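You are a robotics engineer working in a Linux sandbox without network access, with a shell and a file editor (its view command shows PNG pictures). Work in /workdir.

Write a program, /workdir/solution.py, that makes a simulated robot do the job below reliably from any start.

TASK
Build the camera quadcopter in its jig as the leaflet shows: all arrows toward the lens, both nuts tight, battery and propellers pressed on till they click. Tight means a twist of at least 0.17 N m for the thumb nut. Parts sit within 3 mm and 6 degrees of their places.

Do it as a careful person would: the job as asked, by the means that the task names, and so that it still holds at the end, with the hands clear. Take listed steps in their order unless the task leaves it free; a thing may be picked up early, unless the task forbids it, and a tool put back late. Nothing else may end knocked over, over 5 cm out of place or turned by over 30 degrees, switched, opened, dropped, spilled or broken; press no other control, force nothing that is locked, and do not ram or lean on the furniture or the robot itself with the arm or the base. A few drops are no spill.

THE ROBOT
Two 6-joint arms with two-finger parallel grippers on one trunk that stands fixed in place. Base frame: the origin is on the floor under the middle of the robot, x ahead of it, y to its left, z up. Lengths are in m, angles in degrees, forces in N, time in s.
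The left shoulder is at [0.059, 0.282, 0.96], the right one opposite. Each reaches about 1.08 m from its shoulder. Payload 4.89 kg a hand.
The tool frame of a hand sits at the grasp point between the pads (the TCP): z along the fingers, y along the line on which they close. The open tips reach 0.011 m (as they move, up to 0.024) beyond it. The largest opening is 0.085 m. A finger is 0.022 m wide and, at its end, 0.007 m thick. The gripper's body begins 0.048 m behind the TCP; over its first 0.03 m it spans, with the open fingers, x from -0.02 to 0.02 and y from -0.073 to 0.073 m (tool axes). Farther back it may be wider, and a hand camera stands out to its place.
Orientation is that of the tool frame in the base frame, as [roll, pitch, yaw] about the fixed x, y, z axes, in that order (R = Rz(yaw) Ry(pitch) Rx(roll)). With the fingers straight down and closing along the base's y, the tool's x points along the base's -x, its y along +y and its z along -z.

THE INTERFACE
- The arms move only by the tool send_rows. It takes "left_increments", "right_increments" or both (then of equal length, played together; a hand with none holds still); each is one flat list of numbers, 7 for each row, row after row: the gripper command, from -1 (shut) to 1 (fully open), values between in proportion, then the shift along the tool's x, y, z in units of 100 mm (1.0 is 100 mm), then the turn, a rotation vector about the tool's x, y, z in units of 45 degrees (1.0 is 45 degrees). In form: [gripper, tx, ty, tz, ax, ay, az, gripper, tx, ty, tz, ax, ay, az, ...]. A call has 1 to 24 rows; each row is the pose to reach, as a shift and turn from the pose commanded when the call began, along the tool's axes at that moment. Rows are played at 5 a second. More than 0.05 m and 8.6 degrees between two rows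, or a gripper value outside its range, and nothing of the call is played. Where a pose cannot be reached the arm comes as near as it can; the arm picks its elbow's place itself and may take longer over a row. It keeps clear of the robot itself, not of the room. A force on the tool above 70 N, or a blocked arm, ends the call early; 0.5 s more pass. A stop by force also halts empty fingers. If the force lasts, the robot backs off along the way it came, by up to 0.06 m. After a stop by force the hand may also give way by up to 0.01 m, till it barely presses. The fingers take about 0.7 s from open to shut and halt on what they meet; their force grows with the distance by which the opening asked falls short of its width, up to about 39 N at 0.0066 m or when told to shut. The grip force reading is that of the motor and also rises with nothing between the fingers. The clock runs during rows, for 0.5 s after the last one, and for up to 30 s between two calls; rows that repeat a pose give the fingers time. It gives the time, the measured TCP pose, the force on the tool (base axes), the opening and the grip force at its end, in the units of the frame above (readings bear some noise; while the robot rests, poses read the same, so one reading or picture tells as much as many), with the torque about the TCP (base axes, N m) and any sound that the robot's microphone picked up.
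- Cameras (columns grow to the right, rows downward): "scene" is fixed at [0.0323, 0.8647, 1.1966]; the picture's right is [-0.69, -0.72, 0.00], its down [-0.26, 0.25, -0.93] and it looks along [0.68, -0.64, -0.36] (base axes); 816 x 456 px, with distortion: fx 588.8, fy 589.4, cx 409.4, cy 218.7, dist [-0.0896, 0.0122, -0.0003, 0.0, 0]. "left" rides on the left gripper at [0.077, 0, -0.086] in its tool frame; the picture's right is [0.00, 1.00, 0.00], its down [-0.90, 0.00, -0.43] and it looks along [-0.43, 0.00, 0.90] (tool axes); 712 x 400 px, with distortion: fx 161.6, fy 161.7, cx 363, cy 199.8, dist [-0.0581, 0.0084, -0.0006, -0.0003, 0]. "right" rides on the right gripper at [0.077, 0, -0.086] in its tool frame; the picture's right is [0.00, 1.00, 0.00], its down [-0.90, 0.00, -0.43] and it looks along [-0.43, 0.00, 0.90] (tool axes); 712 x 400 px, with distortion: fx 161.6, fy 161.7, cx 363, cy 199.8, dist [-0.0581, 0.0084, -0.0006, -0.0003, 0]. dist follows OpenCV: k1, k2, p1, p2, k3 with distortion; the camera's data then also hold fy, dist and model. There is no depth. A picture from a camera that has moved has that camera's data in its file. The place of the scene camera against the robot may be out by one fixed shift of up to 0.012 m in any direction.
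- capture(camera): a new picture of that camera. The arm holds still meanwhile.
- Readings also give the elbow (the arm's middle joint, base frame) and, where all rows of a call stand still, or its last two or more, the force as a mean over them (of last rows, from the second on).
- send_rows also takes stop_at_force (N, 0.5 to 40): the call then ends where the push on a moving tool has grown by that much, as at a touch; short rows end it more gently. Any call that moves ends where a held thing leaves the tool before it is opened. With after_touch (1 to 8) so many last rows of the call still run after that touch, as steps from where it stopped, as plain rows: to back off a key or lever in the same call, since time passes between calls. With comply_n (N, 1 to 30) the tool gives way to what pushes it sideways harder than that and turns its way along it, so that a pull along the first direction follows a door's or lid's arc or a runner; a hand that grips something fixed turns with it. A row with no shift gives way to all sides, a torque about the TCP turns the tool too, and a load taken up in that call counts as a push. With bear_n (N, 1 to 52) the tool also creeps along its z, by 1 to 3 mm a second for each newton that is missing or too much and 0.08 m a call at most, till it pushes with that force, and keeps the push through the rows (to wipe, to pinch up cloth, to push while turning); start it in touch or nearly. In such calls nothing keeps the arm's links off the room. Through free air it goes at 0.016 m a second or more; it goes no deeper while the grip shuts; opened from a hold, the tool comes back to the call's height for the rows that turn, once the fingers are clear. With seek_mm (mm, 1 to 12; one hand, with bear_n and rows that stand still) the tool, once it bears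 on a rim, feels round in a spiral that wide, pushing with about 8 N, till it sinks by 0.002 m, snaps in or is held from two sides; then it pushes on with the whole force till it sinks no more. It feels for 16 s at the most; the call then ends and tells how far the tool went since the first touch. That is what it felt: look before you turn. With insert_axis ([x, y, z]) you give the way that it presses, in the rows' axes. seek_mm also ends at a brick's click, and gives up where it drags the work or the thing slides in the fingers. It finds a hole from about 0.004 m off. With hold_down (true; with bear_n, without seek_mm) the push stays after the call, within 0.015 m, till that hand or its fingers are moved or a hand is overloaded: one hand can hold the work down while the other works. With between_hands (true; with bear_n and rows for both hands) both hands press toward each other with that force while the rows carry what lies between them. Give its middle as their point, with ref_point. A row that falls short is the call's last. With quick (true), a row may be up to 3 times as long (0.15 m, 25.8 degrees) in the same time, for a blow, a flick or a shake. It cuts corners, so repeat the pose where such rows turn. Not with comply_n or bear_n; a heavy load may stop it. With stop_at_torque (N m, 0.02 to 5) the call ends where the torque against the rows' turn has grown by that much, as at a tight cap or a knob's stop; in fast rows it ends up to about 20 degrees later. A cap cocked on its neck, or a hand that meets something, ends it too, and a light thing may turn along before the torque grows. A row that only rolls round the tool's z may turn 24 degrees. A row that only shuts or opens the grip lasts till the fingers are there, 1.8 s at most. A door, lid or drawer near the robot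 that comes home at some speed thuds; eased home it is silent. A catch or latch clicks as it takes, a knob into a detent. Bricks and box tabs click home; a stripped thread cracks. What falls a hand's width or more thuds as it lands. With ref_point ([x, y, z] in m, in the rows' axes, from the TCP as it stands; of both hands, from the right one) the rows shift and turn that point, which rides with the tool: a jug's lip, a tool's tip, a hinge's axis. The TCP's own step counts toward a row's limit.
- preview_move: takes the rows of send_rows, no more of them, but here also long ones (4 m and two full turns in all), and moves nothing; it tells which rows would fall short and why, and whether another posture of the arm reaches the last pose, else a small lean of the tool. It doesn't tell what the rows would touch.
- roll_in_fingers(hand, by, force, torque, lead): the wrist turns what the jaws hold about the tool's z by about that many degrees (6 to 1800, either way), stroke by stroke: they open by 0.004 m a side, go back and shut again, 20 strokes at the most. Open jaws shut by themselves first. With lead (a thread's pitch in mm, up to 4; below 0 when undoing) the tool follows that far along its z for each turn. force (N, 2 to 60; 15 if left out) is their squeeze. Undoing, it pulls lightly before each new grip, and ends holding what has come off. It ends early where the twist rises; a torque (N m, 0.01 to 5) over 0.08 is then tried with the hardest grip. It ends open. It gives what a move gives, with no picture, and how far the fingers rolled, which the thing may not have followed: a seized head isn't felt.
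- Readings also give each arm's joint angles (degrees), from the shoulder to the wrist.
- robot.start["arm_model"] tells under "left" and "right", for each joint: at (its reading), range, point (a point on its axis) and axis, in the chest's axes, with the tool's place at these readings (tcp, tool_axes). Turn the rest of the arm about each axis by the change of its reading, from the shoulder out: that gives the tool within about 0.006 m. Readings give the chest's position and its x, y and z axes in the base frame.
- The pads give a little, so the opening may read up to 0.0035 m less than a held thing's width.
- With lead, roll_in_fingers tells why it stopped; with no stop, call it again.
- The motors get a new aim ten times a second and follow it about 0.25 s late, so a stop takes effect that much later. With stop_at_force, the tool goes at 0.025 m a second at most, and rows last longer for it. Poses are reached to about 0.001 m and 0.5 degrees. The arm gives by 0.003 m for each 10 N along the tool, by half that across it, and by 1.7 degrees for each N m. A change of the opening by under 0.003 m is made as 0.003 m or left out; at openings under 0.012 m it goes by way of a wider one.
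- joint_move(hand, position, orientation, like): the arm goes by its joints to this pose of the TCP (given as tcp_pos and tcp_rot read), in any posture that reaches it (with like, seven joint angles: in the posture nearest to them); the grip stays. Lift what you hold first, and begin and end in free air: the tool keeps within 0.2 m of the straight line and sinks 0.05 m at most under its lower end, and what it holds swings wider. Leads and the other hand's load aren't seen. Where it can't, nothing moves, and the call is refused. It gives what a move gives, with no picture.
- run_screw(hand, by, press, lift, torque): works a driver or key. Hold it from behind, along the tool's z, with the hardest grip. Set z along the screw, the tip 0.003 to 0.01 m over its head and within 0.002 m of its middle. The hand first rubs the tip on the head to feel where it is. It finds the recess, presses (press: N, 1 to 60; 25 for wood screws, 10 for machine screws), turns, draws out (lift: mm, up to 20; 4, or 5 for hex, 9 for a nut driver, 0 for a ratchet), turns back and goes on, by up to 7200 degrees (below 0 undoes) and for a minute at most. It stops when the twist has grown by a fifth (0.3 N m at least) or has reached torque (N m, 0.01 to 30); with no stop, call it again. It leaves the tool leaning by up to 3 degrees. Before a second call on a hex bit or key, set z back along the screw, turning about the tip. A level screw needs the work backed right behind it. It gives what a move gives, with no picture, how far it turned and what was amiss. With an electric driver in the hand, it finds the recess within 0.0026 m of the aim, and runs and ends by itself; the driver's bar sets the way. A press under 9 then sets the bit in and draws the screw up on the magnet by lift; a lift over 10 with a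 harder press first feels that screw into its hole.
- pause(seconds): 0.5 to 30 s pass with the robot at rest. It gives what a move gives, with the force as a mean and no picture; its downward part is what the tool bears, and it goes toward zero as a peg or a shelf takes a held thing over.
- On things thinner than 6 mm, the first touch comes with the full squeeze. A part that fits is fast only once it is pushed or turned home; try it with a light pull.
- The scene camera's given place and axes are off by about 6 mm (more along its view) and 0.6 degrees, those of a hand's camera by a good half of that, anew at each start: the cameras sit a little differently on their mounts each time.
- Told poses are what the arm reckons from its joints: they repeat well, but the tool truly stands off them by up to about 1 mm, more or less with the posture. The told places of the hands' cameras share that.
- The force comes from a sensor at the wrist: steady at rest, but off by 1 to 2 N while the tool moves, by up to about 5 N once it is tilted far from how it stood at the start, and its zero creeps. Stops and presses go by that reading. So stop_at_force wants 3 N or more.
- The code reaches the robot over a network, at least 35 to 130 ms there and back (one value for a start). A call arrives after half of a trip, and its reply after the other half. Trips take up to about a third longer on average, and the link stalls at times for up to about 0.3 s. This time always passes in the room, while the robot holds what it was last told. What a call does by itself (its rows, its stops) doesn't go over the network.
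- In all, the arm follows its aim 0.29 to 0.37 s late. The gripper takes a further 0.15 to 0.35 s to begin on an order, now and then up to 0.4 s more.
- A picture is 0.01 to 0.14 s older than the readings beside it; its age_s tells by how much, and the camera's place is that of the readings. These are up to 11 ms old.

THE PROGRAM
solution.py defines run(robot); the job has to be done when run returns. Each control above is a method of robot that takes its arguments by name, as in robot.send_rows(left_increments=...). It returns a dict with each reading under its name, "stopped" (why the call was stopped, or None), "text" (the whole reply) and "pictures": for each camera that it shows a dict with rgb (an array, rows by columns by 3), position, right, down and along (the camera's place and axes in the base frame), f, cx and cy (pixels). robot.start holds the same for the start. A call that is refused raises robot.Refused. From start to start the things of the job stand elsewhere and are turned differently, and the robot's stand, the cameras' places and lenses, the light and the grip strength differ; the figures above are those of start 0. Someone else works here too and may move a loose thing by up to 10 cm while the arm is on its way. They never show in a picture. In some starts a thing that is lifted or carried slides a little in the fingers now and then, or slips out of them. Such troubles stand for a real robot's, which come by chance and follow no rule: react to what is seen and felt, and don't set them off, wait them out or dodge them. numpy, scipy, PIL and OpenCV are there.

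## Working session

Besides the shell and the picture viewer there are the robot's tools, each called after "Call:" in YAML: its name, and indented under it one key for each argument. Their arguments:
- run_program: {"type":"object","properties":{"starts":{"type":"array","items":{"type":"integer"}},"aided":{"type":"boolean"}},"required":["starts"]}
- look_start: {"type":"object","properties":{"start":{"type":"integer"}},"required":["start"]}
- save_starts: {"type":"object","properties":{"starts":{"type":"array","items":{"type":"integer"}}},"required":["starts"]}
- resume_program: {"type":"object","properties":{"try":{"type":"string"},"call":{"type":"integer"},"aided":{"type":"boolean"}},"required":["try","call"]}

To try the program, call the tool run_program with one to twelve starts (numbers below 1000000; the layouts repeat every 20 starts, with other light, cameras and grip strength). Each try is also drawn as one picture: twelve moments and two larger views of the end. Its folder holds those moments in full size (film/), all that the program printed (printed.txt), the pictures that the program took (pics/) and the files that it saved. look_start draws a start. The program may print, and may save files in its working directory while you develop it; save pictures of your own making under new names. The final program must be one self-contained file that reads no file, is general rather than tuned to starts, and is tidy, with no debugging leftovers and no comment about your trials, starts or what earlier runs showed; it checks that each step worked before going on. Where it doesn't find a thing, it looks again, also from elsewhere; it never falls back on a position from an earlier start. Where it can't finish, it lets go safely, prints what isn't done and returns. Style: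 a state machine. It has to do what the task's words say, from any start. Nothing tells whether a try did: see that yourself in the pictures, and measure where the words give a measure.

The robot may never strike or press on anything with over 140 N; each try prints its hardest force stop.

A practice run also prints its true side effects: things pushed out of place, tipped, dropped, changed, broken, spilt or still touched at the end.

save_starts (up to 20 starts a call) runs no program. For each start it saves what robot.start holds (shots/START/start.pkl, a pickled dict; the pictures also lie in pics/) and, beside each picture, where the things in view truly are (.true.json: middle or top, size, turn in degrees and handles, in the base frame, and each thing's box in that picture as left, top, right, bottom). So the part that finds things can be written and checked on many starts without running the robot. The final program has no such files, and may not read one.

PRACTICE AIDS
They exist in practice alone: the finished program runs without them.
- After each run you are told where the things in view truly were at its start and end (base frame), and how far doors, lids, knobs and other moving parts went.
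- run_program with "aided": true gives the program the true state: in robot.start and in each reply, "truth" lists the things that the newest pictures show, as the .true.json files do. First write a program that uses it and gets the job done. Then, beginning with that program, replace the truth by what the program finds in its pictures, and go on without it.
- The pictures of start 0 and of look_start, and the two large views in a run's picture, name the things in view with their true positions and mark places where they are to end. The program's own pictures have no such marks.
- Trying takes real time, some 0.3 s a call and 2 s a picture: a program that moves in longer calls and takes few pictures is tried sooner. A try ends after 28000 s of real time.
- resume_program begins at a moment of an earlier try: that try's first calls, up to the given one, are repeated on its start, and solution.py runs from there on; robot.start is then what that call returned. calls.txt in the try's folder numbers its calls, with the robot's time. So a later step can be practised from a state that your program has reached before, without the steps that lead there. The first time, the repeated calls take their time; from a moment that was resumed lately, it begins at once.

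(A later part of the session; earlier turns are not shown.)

```bash
cd /workdir; cat dev/src/k_job.py
```

```text
from j_look import *  # DEV


# ---------------------------------------------------------------- the job

class Job:
    """The state machine: each state does one thing, checks it, and returns the next state."""

    TWIST = 0.26     # N m on the nuts
    PATIENCE = 10    # setbacks borne without a part being fitted
    EFFORT = 45      # moves planned without a part being fitted

    def __init__(self, robot):
        self.robot = robot
        self.world = World([Hand(robot, side) for side in ("left", "right")])
        self.planner = Planner(self.world)
        self.lookout = Lookout(self.world, self.planner)
        self.steps = self.planner.steps  # DEV
        self.move = self.seat = self.seen = None
        self.surveyed = self.mounted = self.fast = False
        self.setbacks = self.efforts = self.searches = self.unfound = self.aims = self.fastenings = self.put_downs = 0

    def run(self, state):
        while state:
            TAG[:] = [state.__name__, self.move and self.move.part.kind.name]  # DEV
            note(f"== {state.__name__} t={max(h.reply['time'] for h in self.world.hands):.0f} call={CALLS[0]} cpu={time.process_time():.0f}")  # DEV
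            try:
                state = state()
            except (Setback, self.robot.Refused) as trouble:
                print(f"Setback in {state.__name__}: {trouble}")
                note(f"SETBACK {trouble}")  # DEV
                self.setbacks += 1
                state = self.recover if self.setbacks < self.PATIENCE else self.finish

    def survey(self):
        """Find the jig, learn the cameras' mounts, and find all that lies on the table."""
        world, views = self.world, []
        if not self.lookout.find_jig():
            raise Setback("the jig is not in sight")
        for hand in sorted(world.hands, key=lambda hand: np.linalg.norm(hand.base - world.jig.pose[:3, 3])):
            views += self.lookout.calibrate(hand, not views)
        self.lookout.map_table(views)
        self.lookout.scan_table(views, undisturbed=True)
        note("found", [(t.kind.name[:3], round(t.quality, 2)) for t in world.loose])  # DEV
        self.surveyed = True
        return self.choose

    def choose(self):
        """Plan the next move for the earliest stage of the leaflet that is still open."""
        checkpoint(self)  # DEV
        self.efforts += 1
        if not self.planner.due() or self.efforts > self.EFFORT:
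            return self.finish
        if any(part.doubtful for part in self.world.loose):
            return self.examine
        if sum(map(self.lookout.missing, PARTS)) > self.unfound:
            return self.search
        self.move = move = self.planner.next_move()
        if not move:
            return self.search
        note("choose", move.part.kind.name, "fit" if move.step else "relay", move.hand.side, move.cost, move.taking.grip.pitch, move.part.centre, move.leaving.tool[:3, 3], "tilts", np.array([tilt(move.part.pose), tilt(move.leaving.pose), 180 - tilt(move.taking.tool), 180 - tilt(move.leaving.tool)]).round())  # DEV
        if move.taking is move.leaving:
            self.seat, move.hand.clicks = move.leaving.pose, 0
            self.mount()
            return self.verify
        return self.take if self.planner.seen == (move.part, move.hand) else self.inspect

    def examine(self):
        """Make sure of a part that has fallen or toppled, or that showed badly from afar."""
        self.planner.seen = None
        self.lookout.examine(next(part for part in self.world.loose if part.doubtful))
        return self.choose

    def search(self):
        """With a part lost or no move in sight, go over the whole table again, from other places than before."""
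        self.searches += 1
        if self.searches > 4:
            return self.finish
        self.lookout.look_everywhere((0.06, -0.05, 0.02, -0.02)[self.searches - 1])
        self.planner.seen, self.unfound = None, sum(map(self.lookout.missing, PARTS))
        note("found", [(t.kind.name[:3], round(t.quality, 2)) for t in self.world.loose])  # DEV
        return self.choose

    def inspect(self):
        """See from near by that the part is still there, and just how it lies."""
        hand, part = self.move.hand, self.move.part
        hand.opening = self.move.taking.opening
        if self.lookout.inspect(hand, part, upright(self.move.taking.tool)):
            self.planner.seen = part, hand
        return self.choose

    def take(self):
        """Grip the part and lift it clear."""
        hand, part, taking = self.move.hand, self.move.part, self.move.taking
        self.planner.seen, self.aims, self.put_downs = None, 0, 0
        hand.opening, way = taking.opening, taking.tool[:3, 2]
        self.world.travel(hand, shifted(taking.tool, -0.026 * way), settle=2)
        hand.feel(taking.tool, way, 4 * MM, 4)
        note("down", mmdeg(difference(hand.pose, taking.tool)), hand.force)  # DEV
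        if hand.short_of(taking.tool, way) > 2.5 * MM:
            raise Setback(f"the fingers met something on their way to the {part.kind.name}")
        hand.set_opening(0)
        note("shut", hand.width / MM, taking.grip.width / MM, hand.force, hand.reply[hand.side + "_gripper_force"])  # DEV
        if abs(hand.width - taking.grip.width) > 2.5 * MM:
            raise Setback(f"the fingers did not close on the {part.kind.name} as they should")
        aside = difference(inverse(hand.pose) @ taking.tool, np.eye(4)) * [1, 0, 1, 0, 1, 0]
        hand.load, hand.held_width = part, hand.width
        hand.hold, hand.clicks = nudged(np.eye(4), aside) @ inverse(taking.grip.tool), 0
        self.lookout.learn_hold(hand, tilt(part.pose) < 1)
        gripped, rise = hand.pose, max(0.022, self.world.headroom(part, part.pose) + 6 * MM)
        if hand.feel(shifted(gripped, rise * Z), Z, 5 * MM, 6):
            hand.feel(gripped, -Z, 2 * MM, 6)
            self.let_go(taking.opening)
            raise Setback(f"the {part.kind.name} did not come up freely")
        return self.aim if self.move.step else self.set_down

    def let_go(self, opening):
        hand = self.move.hand
        hand.load = None
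        if hand.opening < opening:
            hand.set_opening(opening)
        hand.back_off(0.03)

    def set_down(self):
        """Stand the held part on the free place chosen for it."""
        hand, part, leaving = self.move.hand, self.move.part, self.move.leaving
        self.world.travel(hand, shifted(leaving.pose @ inverse(hand.hold), 0.022 * Z), settle=2)
        self.lookout.watch_hold(hand, [hand.look().balance(self.world.jig.pose)])
        goal = leaving.pose @ inverse(hand.hold)
        hand.feel(shifted(goal, -4 * MM * Z), -Z, 2 * MM, 3.5)
        note("set", mmdeg(difference(hand.pose, goal)), hand.force)  # DEV
        part.doubtful = max(tilt(part.pose), 10 * tilt(leaving.pose)) > ASKEW
        rotation = leaving.pose[:3, :3]
        rotation = align(rotation @ part.model.settled(-rotation[2]), -Z) @ rotation
        part.pose = shifted(lying(part.model, rotation), np.r_[apply(leaving.pose, part.model.centre)[:2], self.world.table])
        self.let_go(leaving.opening)
        return self.choose

    def aim(self):
        """Carry the part to its seat, and measure the two against each other."""
        hand, part, step = self.move.hand, self.move.part, self.move.step
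        self.aims += 1
        views = self.lookout.views_beside(hand, shifted(self.move.leaving.pose @ inverse(hand.hold), (step.entry + 6 * MM) * Z))
        self.lookout.watch_hold(hand, views)
        self.seat = self.lookout.measure_seat(step, views, part, lambda view: view.tool @ hand.hold) @ self.move.leaving.pose
        return self.insert

    def insert(self):
        """Lower the part over its guides, feeling for them where it is stopped short."""
        hand, part, step = self.move.hand, self.move.part, self.move.step
        goal = self.seat @ inverse(hand.hold)
        above = shifted(goal, (step.entry + 5 * MM) * Z)
        self.world.go(hand, above)
        line, sought = goal, np.inf
        while True:
            hand.feel(shifted(line, -3 * MM * Z), -Z, 1.5 * MM, 4)
            if step.rest < hand.short_of(goal, -Z) < step.rest + 4 * MM:
                note("first", mmdeg(difference(hand.pose, goal)), hand.force)  # DEV
                hand.feel(shifted(line, -3 * MM * Z), -Z, 0.7 * MM, 7)
            short = hand.short_of(goal, -Z)
            note("felt", mmdeg(difference(hand.pose, goal)), hand.force)  # DEV
            if short < step.rest:
                self.mount()
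                return self.release if self.fast else self.screw if part.kind is NUT else self.push
            if short > min(sought - 2 * MM, step.entry + 2.5 * MM):
                break
            hand.seek(3)
            note("sought", mmdeg(difference(hand.pose, goal)), hand.force)  # DEV
            line, sought = shifted(hand.pose, -hand.short_of(goal, -Z) * Z), short
        hand.feel(shifted(hand.pose, hand.short_of(above, Z) * Z), Z, 5 * MM, 15)
        if self.aims > 1:
            raise Setback(f"the {part.kind.name} does not go onto its seat")
        return self.aim

    def mount(self):
        """From now on the part is on its seat, and is never lifted again: it might take the rest along."""
        part = self.move.part
        part.pose, self.move.hand.load, self.mounted = self.seat, None, True
        self.fast, self.fastenings = part.kind is not NUT and part.kind not in PRESSES, 0

    def push(self):
        """Push the part down its seat while it is still in the fingers, for it to click home."""
        hand = self.move.hand
        if not hand.clicks:
            hand.bear(26)
            note("pushed", mmdeg(difference(hand.pose, self.seat @ inverse(hand.hold))), hand.clicks)  # DEV
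        return self.release

    def screw(self):
        """Run the nut down its stud till it bears the twist, and try that once more."""
        hand = self.move.hand
        spot = np.r_[hand.pose[:2, 3], self.seat[2, 3] + 8.3 * MM + tip_reach(24 * MM)]
        for _ in range(10):
            reply = hand.read(self.robot.roll_in_fingers(hand=hand.side, by=420, lead=1, torque=self.TWIST))
            note("rolled", (hand.pose[:3, 3] - spot) / MM, hand.width / MM, hand.force, tilt(hand.pose))  # DEV
            hand.opening, why = max(hand.width, 30 * MM), str(reply["stopped"])
            self.fast = "torque" in why and reply.get("fingers rolled", 0) < 45
            if self.fast or "nothing" in why:
                break
            if np.linalg.norm(hand.pose[:3, 3] - spot) > 0.8 * MM:
                hand.move(frame(hand.pose[:3, :3], spot))
        return self.release

    def release(self):
        """Let go of the part on its seat."""
        self.let_go(max(self.move.leaving.opening, self.move.hand.width + 3 * MM * (self.move.part.kind is NUT)))
        return self.verify

    def verify(self):
        """See that the part is on its seat, and fast if it has to be. If it isn't there, it counts as loose again."""
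        hand, part, step = self.move.hand, self.move.part, self.move.step
        views = self.lookout.close_views(hand, part, upright(hand.pose), 2)
        self.seat = self.lookout.measure_seat(step, views, part, lambda view: part.pose) @ self.move.leaving.pose
        screens = screens_near(part, self.world.things())
        snug, free = (fit(part.model, self.seat, views, (5, 4, 3, 2, 1.5), spread, screens) for spread in ((0.3 * MM, 0.4), (3 * MM, 4)))
        pose, outlines = free if quality(free[1]) > 1.15 * quality(snug[1]) else snug
        note("verify", mmdeg(difference(pose @ (m := frame(origin=part.model.centre)), self.seat @ m)), quality(outlines), "snug", quality(snug[1]), "free", quality(free[1]))  # DEV
        show(views, part.model, pose, screens)  # DEV
        self.seen = pose
        if part.kind in PRESSES and hand.clicks or part.kind is NUT and self.fast:
            return self.record
        if quality(outlines) < 0.25:
            self.mounted = False
            self.world.loose.remove(part)
            self.lookout.look_round(hand, part.centre)
            raise Setback(f"the {part.kind.name} is not to be seen on its seat")
        if not step.holds(pose, self.seat):
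            part.pose, self.mounted = pose, False
            raise Setback(f"the {part.kind.name} does not sit on its seat")
        if self.fast:
            return self.record
        self.fastenings += 1
        if self.fastenings > 3:
            print(f"The {part.kind.name} is on its seat, but gave no sign of being fast.")
            return self.record
        return self.regrip if part.kind is NUT else self.press

    def regrip(self):
        """Bring the open fingers down round the nut on its stud."""
        hand, leaving = self.move.hand, self.move.leaving
        hand.opening, goal = 32 * MM, self.seat @ leaving.grip.tool
        self.world.go(hand, shifted(goal, 0.025 * Z), settle=2)
        if hand.feel(goal, -Z, 3 * MM, 4) and hand.short_of(goal, -Z) > 3 * MM:
            raise Setback("the fingers met something on their way to the thumb nut")
        return self.screw

    def press(self):
        """Press the part home with the fingertips, till it clicks."""
        hand, part, planner = self.move.hand, self.move.part, self.planner
        poses = [(self.seat @ frame(turn(Z, yaw)), 0) for yaw in part.kind.spins]
        accesses = planner.reachable(PRESSES[part.kind], poses, 0.02, [hand])
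        for access in accesses:
            access.cost += access.grip.cost + angle_between(access.tool[:3, 0], hand.pose[:3, 0]) / 90
        pressing = min(accesses, key=lambda access: access.cost, default=None)
        if not pressing:
            raise Setback(f"the {part.kind.name} can't be pressed from here")
        hand.opening = pressing.grip.width
        self.world.go(hand, shifted(pressing.tool, 0.016 * Z), settle=2)
        hand.feel(shifted(pressing.tool, -3 * MM * Z), -Z, 1.5 * MM, 4)
        if part.kind is BATTERY and tilt(self.seen) > 1.5:
            # One end lies on an end stop: draw it off.
            downhill = self.seat[:3, 0] * np.sign(self.seat[:3, 0] @ self.seen[:3, 2])
            hand.nudge(1.5 * MM * downhill - MM * Z)
        for force in (26, 38):
            if not hand.clicks:
                hand.bear(force)
                note("pressed", force, mmdeg(difference(hand.pose, pressing.tool)), hand.force, hand.clicks, hand.width / MM)  # DEV
        proud = hand.short_of(pressing.tool, -Z)
        hand.move(shifted(pressing.tool, 0.02 * Z))
        if not hand.clicks and part.kind is BATTERY and proud > 2.5 * MM:
            part.pose, self.mounted = shifted(self.seat, proud * Z), False
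            raise Setback("the battery does not go down between its clips")
        return self.record if hand.clicks else self.verify

    def record(self):
        """Count the step as done."""
        part, step = self.move.part, self.move.step
        part.pose, step.part, self.mounted = self.move.leaving.pose, part, False
        self.world.loose.remove(part)
        self.world.seated.append(part)
        self.setbacks = self.efforts = self.searches = 0
        return self.choose

    def recover(self):
        """After a setback: put down what is held, or get the fingers clear and see what has become of the part."""
        self.planner.seen = None
        if not self.surveyed:
            return self.survey
        if not self.move:
            return self.choose
        hand, part, world = self.move.hand, self.move.part, self.world
        hand.read(self.robot.pause(seconds=1))
        if hand.load and hand.gripping() and self.put_downs < 2:
            self.put_downs += 1
            self.move = self.planner.putting_down(self.move) or self.move
            if not self.move.step:
                return self.set_down
        lost, hand.load = hand.load, None
        if hand.opening == 0:
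            hand.set_opening(max(hand.width + 5 * MM, self.move.taking.opening))
        if hand.pose[2, 3] < world.table + 0.12:
            hand.back_off(0.03)
        if lost:
            world.loose.remove(part)
            self.lookout.look_round(hand, hand.pose[:3, 3])
        return self.verify if self.mounted else self.choose

    def finish(self):
        """Put down what is still held, take the hands away, and say what is left undone."""
        world = self.world
        for hand in world.hands if world.jig else ():
            try:
                if hand.load and self.recover() == self.set_down:
                    self.set_down()
                world.park(hand)
            except (Setback, self.robot.Refused) as trouble:
                print(f"The {hand.side} hand stays where it is: {trouble}")
        undone = [step.kind.name for step in self.planner.steps if not step.part]
        print("Not fitted: " + ", ".join(undone) if undone else "The quadcopter is built.")


def run(robot):
    job = Job(robot)
    job.run(job.survey)
```

```bash
cd /workdir; cat dev/src/g_motion.py dev/src/h_world.py
```

```text
from c_hand_shape import *  # DEV
from d_edges import *  # DEV


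# ---------------------------------------------------------------- moving a hand

class Setback(Exception):
    """A step did not work out; the job goes on from a new look."""


class Hand:
    """One arm with its gripper and camera."""

    def __init__(self, robot, side):
        self.robot, self.side = robot, side
        chain, chest = robot.start["arm_model"][side], np.array(robot.start["chest position"])
        points, axes = np.array(chain["point"]) + chest, np.array(chain["axis"])
        self.base, self.outward = points[0], np.sign(points[0][1])
        in_plane = points - np.outer(points @ axes[1], axes[1])
        self.span = np.linalg.norm(np.diff(in_plane[2:5], axis=0), axis=1).sum()
        self.offset = (points[6] - points[0]) @ axes[1]
        self.knuckle = abs((points[6] - points[5]) @ axes[5])
        self.length = abs((chain["tcp"] + chest - points[5]) @ axes[6])
        self.links = Model([prism(oblong(-170, 70, -55, 55), -55, 55, "hand", edges=""),
                            prism(oblong(-155, -45, 0, -1.5 * self.offset / MM), -55, 55, "hand", edges="")])
        self.mount, self.bias = np.eye(4), np.zeros(3)
        self.load, self.hold, self.sight, self.held_width = None, None, None, None
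        self.clicks = 0
        self.read(robot.start)
        self.opening = min(self.width, FULL_OPENING)

    def read(self, reply):
        angles = reply[self.side + "_tcp_rot"]
        self.pose = frame(Rotation.from_euler("xyz", angles, degrees=True).as_matrix(),
                          reply[self.side + "_tcp_pos"] + self.bias)
        self.width = reply[self.side + "_width"]
        self.force = np.array(reply[self.side + "_contact_force"])
        self.reply = reply  # DEV
        return self.listen(reply)

    def listen(self, reply):
        self.clicks += any(word in str(reply.get("heard")) for word in ("snap", "click"))
        return reply

    def gripping(self):
        return abs(self.width - self.held_width) < 2.5 * MM

    def wrist(self, position, pointing):
        """The wrist's centre, the two axes that lead to it, and how much of the arm's span is left over."""
        centre = position - self.length * pointing
        x, y, _ = (centre - self.base).T
        bearing = np.arctan2(y, x) - np.arcsin(np.clip(self.offset / np.hypot(x, y), -1, 1))
        lateral = np.array([-np.sin(bearing), np.cos(bearing), 0 * bearing]).T
        link = unit(cross(pointing, lateral))
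        stretch = centre - self.knuckle * link - self.base - self.offset * lateral
        return centre, link, lateral, self.span - np.linalg.norm(stretch, axis=-1)

    def posture(self, pose):
        """For a pose or a stack of them: the reach left over (below zero if there is none), and the last joint's angle."""
        centre, link, _, slack = self.wrist(pose[..., :3, 3], pose[..., :3, 2])
        roll = np.degrees(np.arctan2((link * pose[..., :3, 1]).sum(-1), -(link * pose[..., :3, 0]).sum(-1)))
        return np.where((centre[..., 0] > 0.3) & (abs(roll) < 168), slack, -1.0), roll

    def bodies(self, tool, opening):
        """The gripper, its camera and the wrist's links as (model, pose) pairs."""
        centre, link, lateral, _ = self.wrist(tool[:3, 3], tool[:3, 2])
        return [(hand_shape(int(round(min(opening, FULL_OPENING) / MM))), tool), (WRIST, tool),
                (self.links, frame(np.array([link, lateral, cross(link, lateral)]).T, centre))]

    def roll(self, pose):
        return self.posture(pose)[1]

    def reaches(self, pose, spare=5 * MM):
        return self.posture(pose)[0] > spare

    def posed(self, position, pointing, roll):
        link = self.wrist(position, pointing)[1]
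        return frame(np.array([-link, cross(link, pointing), pointing]).T @ turn(Z, roll), position)

    def glide(self, start, goal, pace):
        """Poses from start to goal, a row apart, that never wind the last joint through its stop."""
        rolls = self.roll(start), self.roll(goal)
        distance = np.linalg.norm(goal[:3, 3] - start[:3, 3])
        count = int(np.ceil(max(distance / (48 * MM), abs(rolls[1] - rolls[0]) / 8.3, 1e-6) / pace))
        while True:
            poses = [self.posed(start[:3, 3] + share * (goal[:3, 3] - start[:3, 3]),
                                unit(start[:3, 2] + share * (goal[:3, 2] - start[:3, 2])),
                                rolls[0] + share * (rolls[1] - rolls[0]))
                     for share in np.arange(1, count + 1) / count]
            turns = [np.linalg.norm(difference(b, a)[3:]) for a, b in zip([start] + poses, poses)]
            if np.degrees(max(turns)) < 8.3 * pace:
                return poses
            count += 1

    def send(self, steps, **options):
        """Send steps from the pose last commanded, with the opening last asked for. Gives the reason for a stop."""
        grip = np.clip(2 * self.opening / FULL_OPENING - 1, -1, 1)
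        rows = [np.r_[grip, step[:3, 3] / 0.1, np.degrees(rotvec(step[:3, :3])) / 45] for step in steps]
        return self.read(self.robot.send_rows(**{self.side + "_increments": np.concatenate(rows).tolist()}, **options))["stopped"]

    def play(self, poses, **options):
        """Go through the poses, a row for each. Gives the reason if the hand was stopped or held back."""
        stopped = None
        while poses and not stopped:
            steps = [inverse(self.pose) @ pose for pose in poses[:24]]
            turns = np.cumsum([np.linalg.norm(difference(b, a)[3:]) for a, b in zip([np.eye(4)] + steps, steps)])
            steps = steps[:max(1, int((np.degrees(turns) < 175).sum()))]
            goal, poses = poses[len(steps) - 1], poses[len(steps):]
            stopped = self.send(steps, **options) or ("bear_n" not in options and self.catch_up(goal))
            if self.load and not self.gripping():
                raise Setback(f"the {self.load.kind.name} slipped out of the fingers")
        return stopped

    def catch_up(self, goal):
        """Close the gap that a long move may leave. If the hand is held back instead, stop pushing, and say so."""
        pushed = np.zeros(3)
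        for share in (0, 1):
            lag = goal[:3, 3] - self.pose[:3, 3]
            if np.linalg.norm(lag) < 1.8 * MM:
                return None
            note("lag", lag / MM, mmdeg(difference(goal, self.pose))[3:], self.force)  # DEV
            if np.linalg.norm(self.force) < 8:
                pushed += share * lag
                self.nudge(share * lag)
        lag = goal[:3, 3] - self.pose[:3, 3]
        if np.linalg.norm(lag) < 2.5 * MM:
            return None
        self.nudge(-lag - pushed)
        return "held back"

    def nudge(self, shift):
        shares = np.linspace(0, 1, 2 + int(np.linalg.norm(shift) / 0.04))[1:]
        self.send([frame(origin=share * shift @ self.pose[:3, :3]) for share in shares])

    def move(self, *goals, pace=1.0, settle=1):
        """Go through free air by way of the goals."""
        poses, start = [], self.pose
        for goal in goals:
            poses += self.glide(start, goal, pace) if np.abs(goal - start).max() > 1e-6 else []
            start = goal
        stopped = self.play(poses + [start] * settle, quick=pace > 1)
        if stopped and "left the tool" in stopped and len(goals) == 1:
            stopped = self.play(self.glide(self.pose, start, 1) + [start] * settle)
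        if stopped and np.linalg.norm(self.pose[:3, 3] - start[:3, 3]) > 4 * MM:
            raise Setback(f"the {self.side} hand did not get where it was sent ({stopped})")

    def short_of(self, goal, way):
        return (goal[:3, 3] - self.pose[:3, 3]) @ way

    def feel(self, goal, way, step, force):
        """Go to the goal along a direction, in steps of this length, till the push grows by the force. True if it did."""
        distance = self.short_of(goal, way)
        count = max(1, int(np.ceil(abs(distance) / step)))
        poses = [shifted(goal, -way * left) for left in np.linspace(distance, 0, count + 1)[1:]]
        return bool(self.play(poses, stop_at_force=force))

    def bear(self, force):
        """Push down on what the hand touches. The arm yields outward under a load, so the push leans inward."""
        way = unit(0.12 * unit((self.base - self.pose[:3, 3]) * [1, 1, 0]) - Z)
        self.feel(shifted(self.pose, (3 + 0.5 * force) * MM * way), way, 1.5 * MM, force)

    def seek(self, millimetres):
        """Bear down lightly and feel round for the guide that the held part has just missed."""
        self.play([self.pose] * 3, bear_n=8, seek_mm=millimetres, insert_axis=(-self.pose[2, :3]).tolist())

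    def set_opening(self, opening):
        self.opening = opening
        self.play([self.pose] * 2)

    def back_off(self, distance):
        """Draw the fingers back along their length, as far as the arm's reach allows."""
        goals = [shifted(self.pose, -share * distance * self.pose[:3, 2]) for share in (1, 0.75, 0.5, 0.25)]
        self.move(next((goal for goal in goals if self.reaches(goal, 0)), goals[-1]))

    def look(self):
        picture = self.listen(self.robot.capture(camera=self.side))["pictures"][self.side]
        view = View(picture, self.pose, self.mount)
        view.screens = self.bodies(self.pose, self.width)[:1]
        view.number = len(RECORD)  # DEV
        RECORD.append(dict(picture, side=self.side, tool=self.pose, width=self.width, tag=list(TAG), mount=self.mount))  # DEV
        return view
from f_jig import *  # DEV
from g_motion import *  # DEV


# ---------------------------------------------------------------- what stands on the table, and getting about

class World:
    """The table with the jig, the parts and whatever else must not be hit."""

    BERTH = 14 * MM

    def __init__(self, hands):
        self.hands = hands
        self.jig, self.rim = None, None
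        self.fixtures, self.seated, self.loose = [], [], []

    @property
    def table(self):
        return self.jig.pose[2, 3]

    def things(self, *but):
        return [thing for thing in [self.jig, *self.fixtures, *self.seated, *self.loose] if thing not in but]

    def cloud(self, things, near=None, within=np.inf):
        """Surface points of the things, optionally only those near a point as seen from above."""
        points = np.vstack([np.zeros((0, 3))] + [thing.skin for thing in things if near is None
                                                 or np.linalg.norm((thing.centre - near)[:2]) < within + thing.model.radius])
        return points if near is None else points[np.linalg.norm((points - near)[:, :2], axis=1) < within]

    def room(self, bodies, cloud, enough):
        """How far the (model, pose) bodies stay from the cloud, counted up to enough."""
        least = enough
        for model, pose in bodies:
            corners = apply(pose, model.vertices)
            low, high = corners.min(0), corners.max(0)
            points = cloud[cloud[:, 2] > low[2] - enough]
            points = points[((points > low - enough) & (points < high + enough)).all(1)]
            least = min(least, model.nearest(apply(inverse(pose), points), enough))
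        return least

    def height(self, bodies):
        """How far the bodies stay above the table."""
        return min(apply(pose, model.vertices)[:, 2].min() for model, pose in bodies) - self.table

    def clearance(self, hand, tool, cloud, enough):
        """How far a hand at this pose, and what it holds, stay from the cloud and the table."""
        bodies = hand.bodies(tool, max(hand.opening, hand.width))
        bodies += [(hand.load.model, tool @ hand.hold)] if hand.load else []
        return min(self.room(bodies, cloud, enough), self.height(bodies))

    def headroom(self, part, pose):
        """How far a part has to rise from a pose to be clear of all that stands within its outline."""
        skin = apply(pose, part.model.skin)
        cloud = self.cloud(self.things(part), apply(pose, part.model.centre), part.model.radius + 5 * MM)
        within = cloud[cKDTree(skin[:, :2]).query(cloud[:, :2])[0] < 3 * MM]
        return max(0.0, within[:, 2].max(initial=0) - skin[:, 2].min())

    def on_jig(self, thing):
        return np.abs(apply(inverse(self.jig.pose), thing.centre)[:2]).max() < 0.1

    def rest_pose(self, hand):
        return hand.posed(hand.base + (0.36, 0.2 * hand.outward, 0.06), -Z, 0)

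    def park(self, hand):
        if np.linalg.norm(hand.pose[:3, 3] - self.rest_pose(hand)[:3, 3]) > 0.02:
            self.go(hand, self.rest_pose(hand))

    def travel(self, hand, goal, settle=1):
        """Bring a hand to the goal, with the other one out of its way."""
        for other in self.hands:
            if other is not hand:
                self.park(other)
        self.go(hand, goal, settle)

    def go(self, hand, goal, settle=1):
        """Bring a hand to the goal: straight if there is room, else up, across and down."""
        cloud, start = self.cloud(self.things(hand.load)), hand.pose
        ends = [(pose[:3, 3], self.clearance(hand, pose, cloud, self.BERTH)) for pose in (start, goal)]

        def passable(a, b, upright):
            for pose in hand.glide(a, b, 0.3):
                needs = [room - MM + 0.3 * np.linalg.norm((pose[:3, 3] - at) * [1, 1, not upright]) for at, room in ends]
                need = min(3 * MM if upright else self.BERTH, *needs)
                if not hand.reaches(pose, 0) or self.clearance(hand, pose, cloud, self.BERTH) < need:
                    return False
            return True

        def routes():
            yield [goal]
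            for back, height in itertools.product((0, 0.05, 0.12, 0.2), (0.065, 0.09, 0.125, 0.17, 0.3)):
                first, last = (self.raised(hand, pose, height) for pose in (start, goal))
                aside = [self.raised(hand, shifted(pose, -back * X), height) for pose in (first, last)] if back else []
                yield [first, *aside, last, goal]

        for route in routes():
            legs = list(itertools.pairwise([start] + route))
            if all(passable(a, b, len(legs) > 1 and i in (0, len(legs) - 1)) for i, (a, b) in enumerate(legs)):
                low = min(start[2, 3], goal[2, 3]) < self.table + 0.1
                return hand.move(*route, pace=1.0 if hand.load or low else 2.0, settle=settle)
        raise Setback(f"there is no clear way for the {hand.side} hand")

    def raised(self, hand, pose, height):
        """The pose lifted to this height over the table, and drawn in as far as the arm's reach demands."""
        pose = shifted(pose, Z * max(0, self.table + height - pose[2, 3]))
        roll, inward = hand.roll(pose), unit((hand.base - pose[:3, 3]) * [1, 1, 0])
        for step in np.arange(0, 0.15, 0.004):
            drawn = hand.posed(pose[:3, 3] + step * inward, pose[:3, 2], roll)
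            if hand.reaches(drawn):
                return drawn
        return pose

    def viewpoint(self, hand, target, eye, like, size=0.0, give=0.3):
        """A pose with the camera near eye and the target in clear view, turned as much like `like` as may be."""
        cloud = self.cloud(self.things(hand.load), near=eye, within=0.4 + give)
        outward = unit((eye - hand.base) * [1, 1, 0])
        options = itertools.product(range(-180, 180, 30), (0, 8, 16, 26, 38), np.arange(0, give + 0.001, 0.02),
                                    (0, 0.015, 0.03, 0.05, 0.08))
        for yaw, lean, back, rise in sorted(options, key=lambda option: np.abs(option) @ (1, 2.5, 1500, 400)):
            rotation, spot = turn(np.cross(outward, Z), lean) @ turn(Z, yaw) @ like, eye - back * outward + rise * Z
            x, y, z = (target - spot) @ rotation @ CAMERA[:3, :3]
            extent = np.degrees(size / np.linalg.norm(target - spot))
            if not (-50 + extent < np.degrees(np.arctan2(y, z)) < 4 - extent and abs(x) < z) or rotation[2, 2] > -0.65:
                continue
            tool = frame(rotation, spot - rotation @ CAMERA[:3, 3])
            if hand.reaches(tool, 8 * MM) and self.clearance(hand, tool, cloud, 0.013) > 0.012:
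                return tool
        return None

    def observe(self, hand, target, eye, like, size=0.0, give=0.3):
        """A list with the view of the target from near eye; empty if the hand can't get there."""
        tool = self.viewpoint(hand, target, eye, like, size, give)
        if tool is None:
            return []
        self.travel(hand, tool, settle=2)
        return [hand.look().balance(self.jig.pose)]
```

```bash
cd /workdir; cat dev/src/i_plan.py
```

```text
from h_world import *  # DEV


# ---------------------------------------------------------------- how each part is held, and where it goes

class Grip:
    """A way to hold a part: how the tool is turned in the part's frame, and where the fingertips end (mm)."""

    def __init__(self, rotation, tip, width, cost, pitch=0):
        self.tool = frame(rotation, tip * MM - tip_reach(width * MM) * rotation[:, 2])
        self.width, self.pitch, self.cost = width * MM, pitch, cost
        self.down = -Z


def grip_from_above(spot, width, yaw, pitch, cost, aside=0.0):
    """A grip whose pads reach down to a spot (mm), turned by yaw and pitched about their line."""
    rotation = turn(Z, yaw) @ DOWN @ turn(Y, pitch)
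    rising = rotation[:, 0] * np.sign(rotation[2, 0])
    tip = np.array(spot) + aside * rotation[:, 0] + rising * (6, 6, 11.2)
    return Grip(rotation, tip, width, cost + abs(pitch) / 12, abs(pitch))


def grips(spots, width, yaws, cost=0.0, pitches=(0, 12, 24, 36), aside=0.0):
    """Grips at each of the spots, the earlier spots preferred."""
    return [grip_from_above(spot, width, yaw, pitch, cost + 0.25 * rank, aside) for rank, spot in enumerate(spots)
            for yaw in yaws for pitch in sorted({sign * p for p in pitches for sign in (-1, 1)})]


ONE, ACROSS, SQUARE, ROUND = (0,), (0, 180), (0, 90, 180, 270), range(0, 360, 20)
BOARD_GRIPS = grips([(0, 0, 1.5), (0, 0, 3.5)], 40.2, ACROSS) + grips([(0, 0, 1.5), (0, 0, 3.5)], 40.2, (90, 270), 0.5)
HUB_GRIPS = grips([(0, 0, 1.5), (0, 0, 3.5), (0, 0, 5.5)], 14, ONE)
GRIPS = {ARM: grips([(x, 0, low) for low in (1.5, 3.5) for x in (47, 42, 80, 30, 68)], 15.8, ACROSS)
              + grips([(MOTOR, 0, 14)], 29.4, ROUND, 4),
         CLAMP: grips([(x, 0, low) for x in (3, -3, 15, -15, 28, -28) for low in (-3, 0.6)], 56.2, ACROSS)
                + grips([(66, 0, 4)], 26.6, SQUARE, 4),
         SPEED: BOARD_GRIPS, FLIGHT: BOARD_GRIPS, GREEN: HUB_GRIPS, ORANGE: HUB_GRIPS,
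         LENS: grips([(0, 0, 10), (0, 0, 13)], 19.6, ACROSS),
         SLEEVE: [grip for aside in (0, -4, 4) for grip in grips([(0, 0, 11)], 12.7, ONE, abs(aside) / 10, aside=aside)],
         DECK: grips([(0, 0, -2.5), (0, 0, 0.5), (6, 0, 0.5), (-6, 0, 0.5), (0, 0, 3)], 36.6, ACROSS),
         NUT: grips([(0, 0, 8.5), (0, 0, 5)], 24.6, ONE, pitches=(0, 3, 12, 24, 36)),
         BATTERY: grips([(0, 0, 10), (8, 0, 10), (-8, 0, 10)], 29.6, ONE) + grips([(0, 0, 10)], 56.4, (90,), 4)}


def presses(top):
    """Ways to press on a part's top: the fingertips, a little apart, leave room for a shaft."""
    return [grip_from_above((0, 0, top), 8, 0, pitch, 0, 5 * np.sign(pitch)) for pitch in (0, 12, -12, 24, -24, 36, -36)]


PRESSES = {BATTERY: presses(22.3), GREEN: presses(13), ORANGE: presses(13)}

# The faces by which a part can be pinched from any side: the spot between them, the axis across them, and the width.
BOARD_FACES = [(offset * along + 4.6 * Z, axis, 40.2) for along, axis in ((X, Y), (Y, X)) for offset in (0, -11, 11)]
HUB_FACES = [((0, 0, 6.5), Y, 14), ((0, 0, 10.7), X, 14), ((0, 4.5, 6.5), Z, 13), ((0, -4.5, 6.5), Z, 13)]
FACES = {ARM: [((80, 0, 5), Y, 15.8), ((MOTOR, 0, 19), Y, 29.4), ((MOTOR, 0, 19), X, 29.4), ((75, 0, 5), Z, 10.3)],
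         CLAMP: [((x, 0, 1.5), Y, 56.2) for x in (-42, 3, 66)] + [((-28, y, 1.5), Z, 3) for y in (-21, 21)],
         DECK: [((x, 0, 1.6), Y, 36.4) for x in (-44, 0, 60)] + [((-40, y, 1.6), Z, 3.2) for y in (-11, 11)],
         SPEED: BOARD_FACES, FLIGHT: BOARD_FACES, GREEN: HUB_FACES, ORANGE: HUB_FACES,
         LENS: [((0, 0, 11), Y, 19.6), ((5.2, 0, 13.7), X, 29.9), ((0, 0, 11), Z, 22)],
         SLEEVE: [((0, 0, 13), Y, 12.7), ((0, 0, 20), Y, 12.7)],
         NUT: [((0, 0, 9), Y, 24.6), ((0, 0, 7), Z, 14)],
         BATTERY: [((x, 0, 11), Y, 29.6) for x in (0, -14, 14)] + [((0, 0, 11), X, 56.4)]}

# Directions that may point down, in the tool frame, when a part is let go; and errors that the outcome has to bear.
LEANS = np.array([(pitch, roll) for pitch in range(-70, 71, 5) for roll in (0, -25, 25, -50, 50)])
SPILLS = np.array([turn(Y, pitch) @ turn(X, roll) @ Z for pitch, roll in LEANS])
WOBBLES = np.array([np.eye(3)] + [turn(axis, 8) for axis in (X, -X, Y, -Y)])


@functools.lru_cache(maxsize=None)
def pinches(kind):
    """Grips from all round, each with the way down at which letting go leaves the part nearest to upright."""
    model, found = kind.model, []
    for (spot, axis, width), sign, angle, depth, aside in itertools.product(
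            FACES[kind], (1, -1), range(0, 360, 15), (1.5, 4, 8), (0, -6, 6, -9.5, 9.5)):
        rotation = align(Y, sign * axis) @ turn(Y, angle)
        grip = Grip(rotation, spot + rotation @ (aside, 0, depth), width, 3 / depth + (aside / 8) ** 2)
        shapes = [hand_shape(round(width + spare)) for spare in (2.6, 9)]
        if min(shape.nearest(apply(inverse(grip.tool), model.skin), MM) for shape in shapes) < 0.4 * MM:
            continue
        downs = SPILLS @ rotation.T
        hand = apply(grip.tool, np.vstack([shapes[0].vertices, WRIST.vertices]))
        room = (downs @ model.vertices.T).max(1) - (downs @ hand.T).max(1)
        rests = model.settled(SPILLS @ WOBBLES @ rotation.T)
        askew = np.degrees(np.arccos(np.clip(-rests[..., 2], -1, 1))).max(0)
        fall = np.maximum(0, model.stature(downs) - model.stature(rests[0])) / MM
        costs = 4 * (askew > 5) + askew / 15 + 0.9 * np.sqrt(fall) + (LEANS / (45, 25)) ** 2 @ (1, 1) + np.where(room > MM, 0, np.inf)
        if costs.min() < np.inf:
            grip.down, grip.cost = downs[costs.argmin()], grip.cost + costs.min()
            found.append(grip)
    return found


class Step:
    """One part to be fitted: its seat in the jig, and how far over it (mm) it meets its guides and may come to rest."""

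    def __init__(self, stage, kind, seat, entry, rest=1.6, yaw=0.0, turns=None, pitch=36, carrier=None):
        self.stage, self.kind, self.entry, self.rest, self.pitch = stage, kind, entry * MM, rest * MM, pitch
        self.seat, self.turns = frame(turn(Z, yaw), np.array(seat) * MM), turns or kind.spins
        self.carrier, self.part = carrier, None

    def place(self, world):
        return (self.carrier.part if self.carrier else world.jig).pose @ self.seat

    def holds(self, pose, seat):
        """Whether a part at this pose sits on the seat, if not yet fast."""
        off = difference(pose @ frame(origin=self.kind.model.centre), seat @ frame(origin=self.kind.model.centre))
        twist = np.degrees(abs(off[5])) if self.kind.period and not self.carrier else 0
        return np.linalg.norm(off[:2]) < 3 * MM and -6 * MM < off[2] < self.rest + 2 * MM and max(tilt(pose), twist) < 7


def leaflet_steps():
    arms = [Step(1, ARM, (0, 0, 18), 9.5, yaw=np.degrees(np.arctan2(j, i))) for i, j in CORNERS]
    return [*arms,
            Step(2, CLAMP, (0, 0, 28.4), 43.6),
            Step(3, SPEED, (0, 0, 31.5), 21),
            Step(4, LENS, (66, 0, 31.5), 8.2),
            Step(5, FLIGHT, (0, 0, 40.8), 12),
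            *[Step(6, SLEEVE, (STUD * side, 0, 31.5), 40.5, rest=4.5) for side in (-1, 1)],
            Step(7, DECK, (0, 0, 57.8), 14.2),
            *[Step(8, NUT, (STUD * side, 0, 61), 11, rest=6.5, pitch=3) for side in (-1, 1)],
            Step(9, BATTERY, (0, 0, 61), 8, rest=6.8),
            *[Step(10, ORANGE if i == j else GREEN, (MOTOR, 0, 29.5), 14.5, rest=3.5, turns=range(0, 360, 30), carrier=arm)
              for (i, j), arm in zip(CORNERS, arms)]]


# ---------------------------------------------------------------- choosing what to do next

ASKEW = 25    # degrees of tilt from which a part has to be stood up before it can be fitted


class Access:
    """A hand with a grip on a part at some pose: what it costs, how wide the fingers may open, what is in the way."""

    def __init__(self, hand, grip, pose, cost):
        self.hand, self.grip, self.pose, self.cost = hand, grip, pose, cost
        self.tool = pose @ grip.tool
        self.opening, self.blockers = None, None


class Move:
    """A part's way from where it lies to a step's seat or, with no step, to a free place on the table."""

    def __init__(self, part, cost, taking, leaving, step=None):
        self.part, self.cost, self.taking, self.leaving, self.step = part, cost, taking, leaving, step
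        self.hand = taking.hand


class Planner:
    """Finds hands, grips and free places by which a part can be taken and put."""

    BLOCKED, DETOUR, FRESH = 8, 4, 2    # costs: of a thing in the way, of a stop on the way, of a new look

    def __init__(self, world):
        self.world, self.steps, self.seen = world, leaflet_steps(), None

    def due(self):
        """The open steps of the earliest stage that has any."""
        todo = [step for step in self.steps if not step.part]
        return [step for step in todo if step.stage == todo[0].stage]

    def reachable(self, grip_list, poses, rise=0.03, hands=None):
        """Every hand and grip that reaches one of the (pose, cost) pairs, the cheapest first."""
        options, pairs = [], list(itertools.product(poses, grip_list))
        tools = np.array([pose @ grip.tool for (pose, _), grip in pairs])
        lean = np.degrees(np.arccos(np.clip(-tools[:, 2, 2], -1, 1)))
        for hand in hands or self.world.hands:
            slack, roll = hand.posture(tools)
            slack = np.minimum(slack, hand.posture(frame(origin=rise * Z) @ tools)[0])
            strain = lean / 30 + np.maximum(0, 1 - slack / 0.05) + np.maximum(0, abs(roll) - 120) / 60 + abs(roll) / 1000
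            options += [Access(hand, pairs[i][1], pairs[i][0][0], pairs[i][0][1] + strain[i])
                        for i in np.flatnonzero((slack > 3 * MM) & (lean < 73))]
        return sorted(options, key=lambda access: access.cost)

    def check(self, access, part, margins):
        """Whether the fingers have room, if need be once loose things are cleared away; completes the access."""
        if access.blockers is None:
            world, tool, width = self.world, access.tool, access.grip.width
            access.blockers, shut, best = [], access.hand.bodies(tool, width), np.inf
            if world.height(shut) < 0.2 * MM:
                access.cost = np.inf
                return False
            within = 0.15 + 0.35 * np.hypot(*tool[:2, 2])
            fixed = world.cloud(world.things(part, *world.loose), tool[:3, 3], within + 0.1)
            loose = {thing: world.cloud([thing], tool[:3, 3], within) for thing in world.loose if thing is not part}
            for rank, margin in enumerate(margins):
                bodies = shut[:1] + access.hand.bodies(tool, width + 2 * margin)
                rooms = {thing: world.room(bodies, cloud, 3 * MM) for thing, cloud in loose.items() if len(cloud)}
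                blockers = [thing for thing, room in rooms.items() if room < 0.6 * MM]
                room = min([world.room(bodies, fixed, 3 * MM)] + [rooms[thing] for thing in rooms if thing not in blockers])
                cost = 0.4 * rank + 0.3 * (3 - room / MM) + self.BLOCKED * len(blockers)
                if room > 0.4 * MM and cost < best and world.height(bodies) > 0:
                    best, access.opening, access.blockers = cost, width + 2 * margin, blockers
                if best < 0.4 * (rank + 1):
                    break
            access.cost += best
        return access.cost < np.inf

    def in_the_way(self, part, pose, rise):
        """The loose things that a part would meet on its way straight up from a pose."""
        bodies = [(part.model, shifted(pose, lift * Z)) for lift in np.arange(rise, 0.045, 0.003)]
        return [thing for thing in self.world.loose if thing is not part
                and self.world.room(bodies, self.world.cloud([thing]), 2 * MM) < 1.5 * MM]

    def takings(self, part, pose=None, grip_list=None):
        poses = [((part.pose if pose is None else pose) @ twin, 0) for twin in part.kind.twins]
        accesses = self.reachable(grip_list or GRIPS[part.kind], poses)
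        for access in accesses:
            access.cost += self.FRESH * (self.seen != (part, access.hand))
        return sorted(accesses, key=lambda access: access.cost)

    def can_take(self, access, part):
        return self.check(access, part, (5 * MM, 3.5 * MM, 2.2 * MM))

    def can_leave(self, access, part):
        return self.check(access, part, (3 * MM, 1.8 * MM))

    def seatings(self, step):
        seat = step.place(self.world)
        poses = [(seat @ frame(turn(Z, yaw)), 0.02 * abs(wrap(2 * yaw)) * bool(step.carrier)) for yaw in step.turns]
        return self.reachable([grip for grip in GRIPS[step.kind] if grip.pitch <= step.pitch], poses, step.entry + 6 * MM)

    def cheapest(self, accesses, usable, part, limit=np.inf):
        """The access that costs least once its room is counted, if any is usable below the limit."""
        best = None
        for access in accesses:
            if access.cost < limit - 0.3 and usable(access, part) and access.cost < limit:
                best, limit = access, access.cost
        return best

    def best_move(self, part, takings, leavings, step=None):
        """The cheapest way, if any, to take a part and leave it again with one hand and grip."""
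        best, limit, groups = None, np.inf, {}
        for side, accesses in enumerate((takings, leavings)):
            for access in accesses:
                groups.setdefault((access.hand, access.grip), ([], []))[side].append(access)
        pairs = [(grip.cost + ends[0][0].cost + ends[1][0].cost, grip, *ends)
                 for (_, grip), ends in groups.items() if all(ends)]
        for least, grip, takings, leavings in sorted(pairs, key=lambda pair: pair[0]):
            if least > limit - 0.3:
                break
            taking = self.cheapest(takings, self.can_take, part, limit - grip.cost)
            leaving = taking and self.cheapest(leavings, self.can_leave, part, limit - grip.cost - taking.cost)
            if leaving:
                limit = grip.cost + taking.cost + leaving.cost
                best = Move(part, limit, taking, leaving, step)
        return best

    def free_places(self, part, down=-Z):
        """(pose, cost) pairs at which a part could stand on the bare table with this direction of its own pointing down."""
        world, step, places = self.world, 5 * MM, []
        grid = plan_grid(world.jig.pose[:3, 3], (0.45, 0.7), step)

        def cells(points):
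            return tuple(np.clip(np.rint((points[..., k] - grid[0, 0, k]) / step), 0, grid.shape[1 - k] - 1).astype(int)
                         for k in (1, 0))

        bare = inset(world.rim, grid) > 0.015
        bare[cells(world.cloud(world.things(part)))] = False
        room, spots = ndimage.distance_transform_edt(bare) * step, grid[::4, ::4].reshape(-1, 3)
        detour = sum(np.linalg.norm((spots - end)[:, :2], axis=1) for end in (part.centre, world.jig.pose[:3, 3]))
        strain = np.maximum(0, np.mean([np.linalg.norm((spots - hand.base)[:, :2], axis=1) for hand in world.hands], 0) - 0.66)
        for yaw in range(0, 360, 30):
            pose = lying(part.model, turn(Z, yaw) @ align(down, -Z))
            least = room[cells(spots[:, None] + apply(pose, part.model.skin[::7]))].min(1)
            costs = 2 * detour + 12 * strain + 60 * np.maximum(0, 0.045 - least)
            good = np.flatnonzero(least > 0.019)
            places += [(shifted(pose, spots[i]), costs[i]) for i in good[np.argsort(costs[good])][:150:3]]
        return sorted(places, key=lambda place: place[1])

    def relay(self, part, takings, onward=None):
        """A move to a free place; with onward (accesses to a seat), one from which the part can go on to that seat."""
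        best, tries = None, 0
        for pose, cost in self.free_places(part) if self.cheapest(takings, self.can_take, part) else ():
            if best and (tries > 12 or cost > best.cost):
                break
            move = self.best_move(part, takings, self.reachable(GRIPS[part.kind], [(pose, cost)]))
            if move and onward:
                sequel = self.best_move(part, self.takings(part, pose), onward)
                move.cost += sequel.cost - self.FRESH if sequel else np.inf
            tries += bool(best)
            if move and move.cost < (best.cost if best else np.inf):
                best = move
        return best

    def leaving_for(self, part, taking):
        """The best access by which a part, once taken so, can be left on a free place."""
        leavings = self.reachable([taking.grip], self.free_places(part, taking.grip.down), hands=[taking.hand])
        return self.cheapest(leavings, self.can_leave, part, self.BLOCKED + 4)

    def putting_down(self, move):
        """A move that takes the part now held to a free place instead."""
        leaving = self.leaving_for(move.part, move.taking)
        return leaving and not leaving.blockers and Move(move.part, leaving.cost, move.taking, leaving)

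    def turning(self, part):
        """A move that leaves a part on a free place, as near upright as one grip can turn it."""
        takings = self.takings(part, grip_list=pinches(part.kind))
        for taking in takings:
            taking.cost += taking.grip.cost
        takings.sort(key=lambda taking: taking.cost)
        for _ in range(12):
            taking = self.cheapest(takings, self.can_take, part)
            leaving = taking and self.leaving_for(part, taking)
            if leaving or not taking:
                return leaving and Move(part, taking.cost + leaving.cost, taking, leaving)
            takings = [other for other in takings if other.hand is not taking.hand
                       or angle_between(other.grip.tool[:3, 2], taking.grip.tool[:3, 2]) > 5 or other.grip.down @ taking.grip.down < 0.99]
        return None

    def clearing(self, part):
        """A move that gets a part out of the way."""
        return tilt(part.pose) < ASKEW and self.relay(part, self.takings(part)) or self.turning(part)

    def shut_in(self, move):
        """The loose things that could hardly be got at any more once a part is on its seat."""
        if not move.step:
            return []
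        outline = cKDTree(apply(move.leaving.pose, move.part.model.skin)[:, :2])
        return [thing for thing in self.world.loose if thing is not move.part
                and (outline.query(thing.centre[:2])[0] < 0.035 or outline.query(thing.skin[:, :2])[0].min() < 5 * MM)]

    def unhindered(self, move, waiting=()):
        """The move itself or, if loose things hinder it, a move that clears one of them away."""
        if not move:
            return None
        part, blockers = move.part, move.taking.blockers + move.leaving.blockers
        nuisances = self.in_the_way(part, part.pose, 4 * MM) + self.in_the_way(part, move.leaving.pose, 0) + self.shut_in(move)
        for thing in blockers + nuisances:
            clearing = thing not in waiting and self.unhindered(self.clearing(thing), (*waiting, part))
            if clearing:
                return clearing
        return None if blockers else move

    def staying(self, step):
        """A move of no length, if a loose part has come to lie on a step's seat."""
        for part in self.world.loose:
            seatings = self.seatings(step) if part.kind is step.kind and self.world.on_jig(part) else []
            near = [access for access in seatings if step.holds(part.pose, access.pose)]
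            leaving = self.cheapest(near, self.can_leave, part)
            if leaving:
                return Move(part, 0, leaving, leaving, step)
        return None

    def next_move(self):
        """The move that does most for one of the steps that are due, if there is one."""
        return next(filter(None, itertools.chain(map(self.staying, self.due()), map(self.move_for, self.due()))), None)

    def move_for(self, step):
        """The move that brings a step nearest to being done, if there is one."""
        world, seatings = self.world, self.seatings(step)
        strays = [thing for thing in world.loose if world.on_jig(thing)]
        for stray in strays:
            move = (stray.kind is not step.kind or tilt(stray.pose) > ASKEW) and self.unhindered(self.clearing(stray))
            if move:
                return move
        parts = [part for part in world.loose if part.kind is step.kind]
        takings = {part: self.takings(part) for part in parts if tilt(part.pose) < ASKEW}
        moves = list(filter(None, (self.best_move(part, takings[part], seatings, step) for part in takings)))
        if min((move.cost for move in moves), default=np.inf) > self.FRESH + self.DETOUR + 2:
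            for move in filter(None, (self.relay(part, takings[part], seatings) for part in takings)):
                move.cost += self.DETOUR
                moves.append(move)
        moves.sort(key=lambda move: (move.part not in strays, move.cost))
        return next(filter(None, map(self.unhindered, itertools.chain(moves, map(self.turning, parts)))), None)
```

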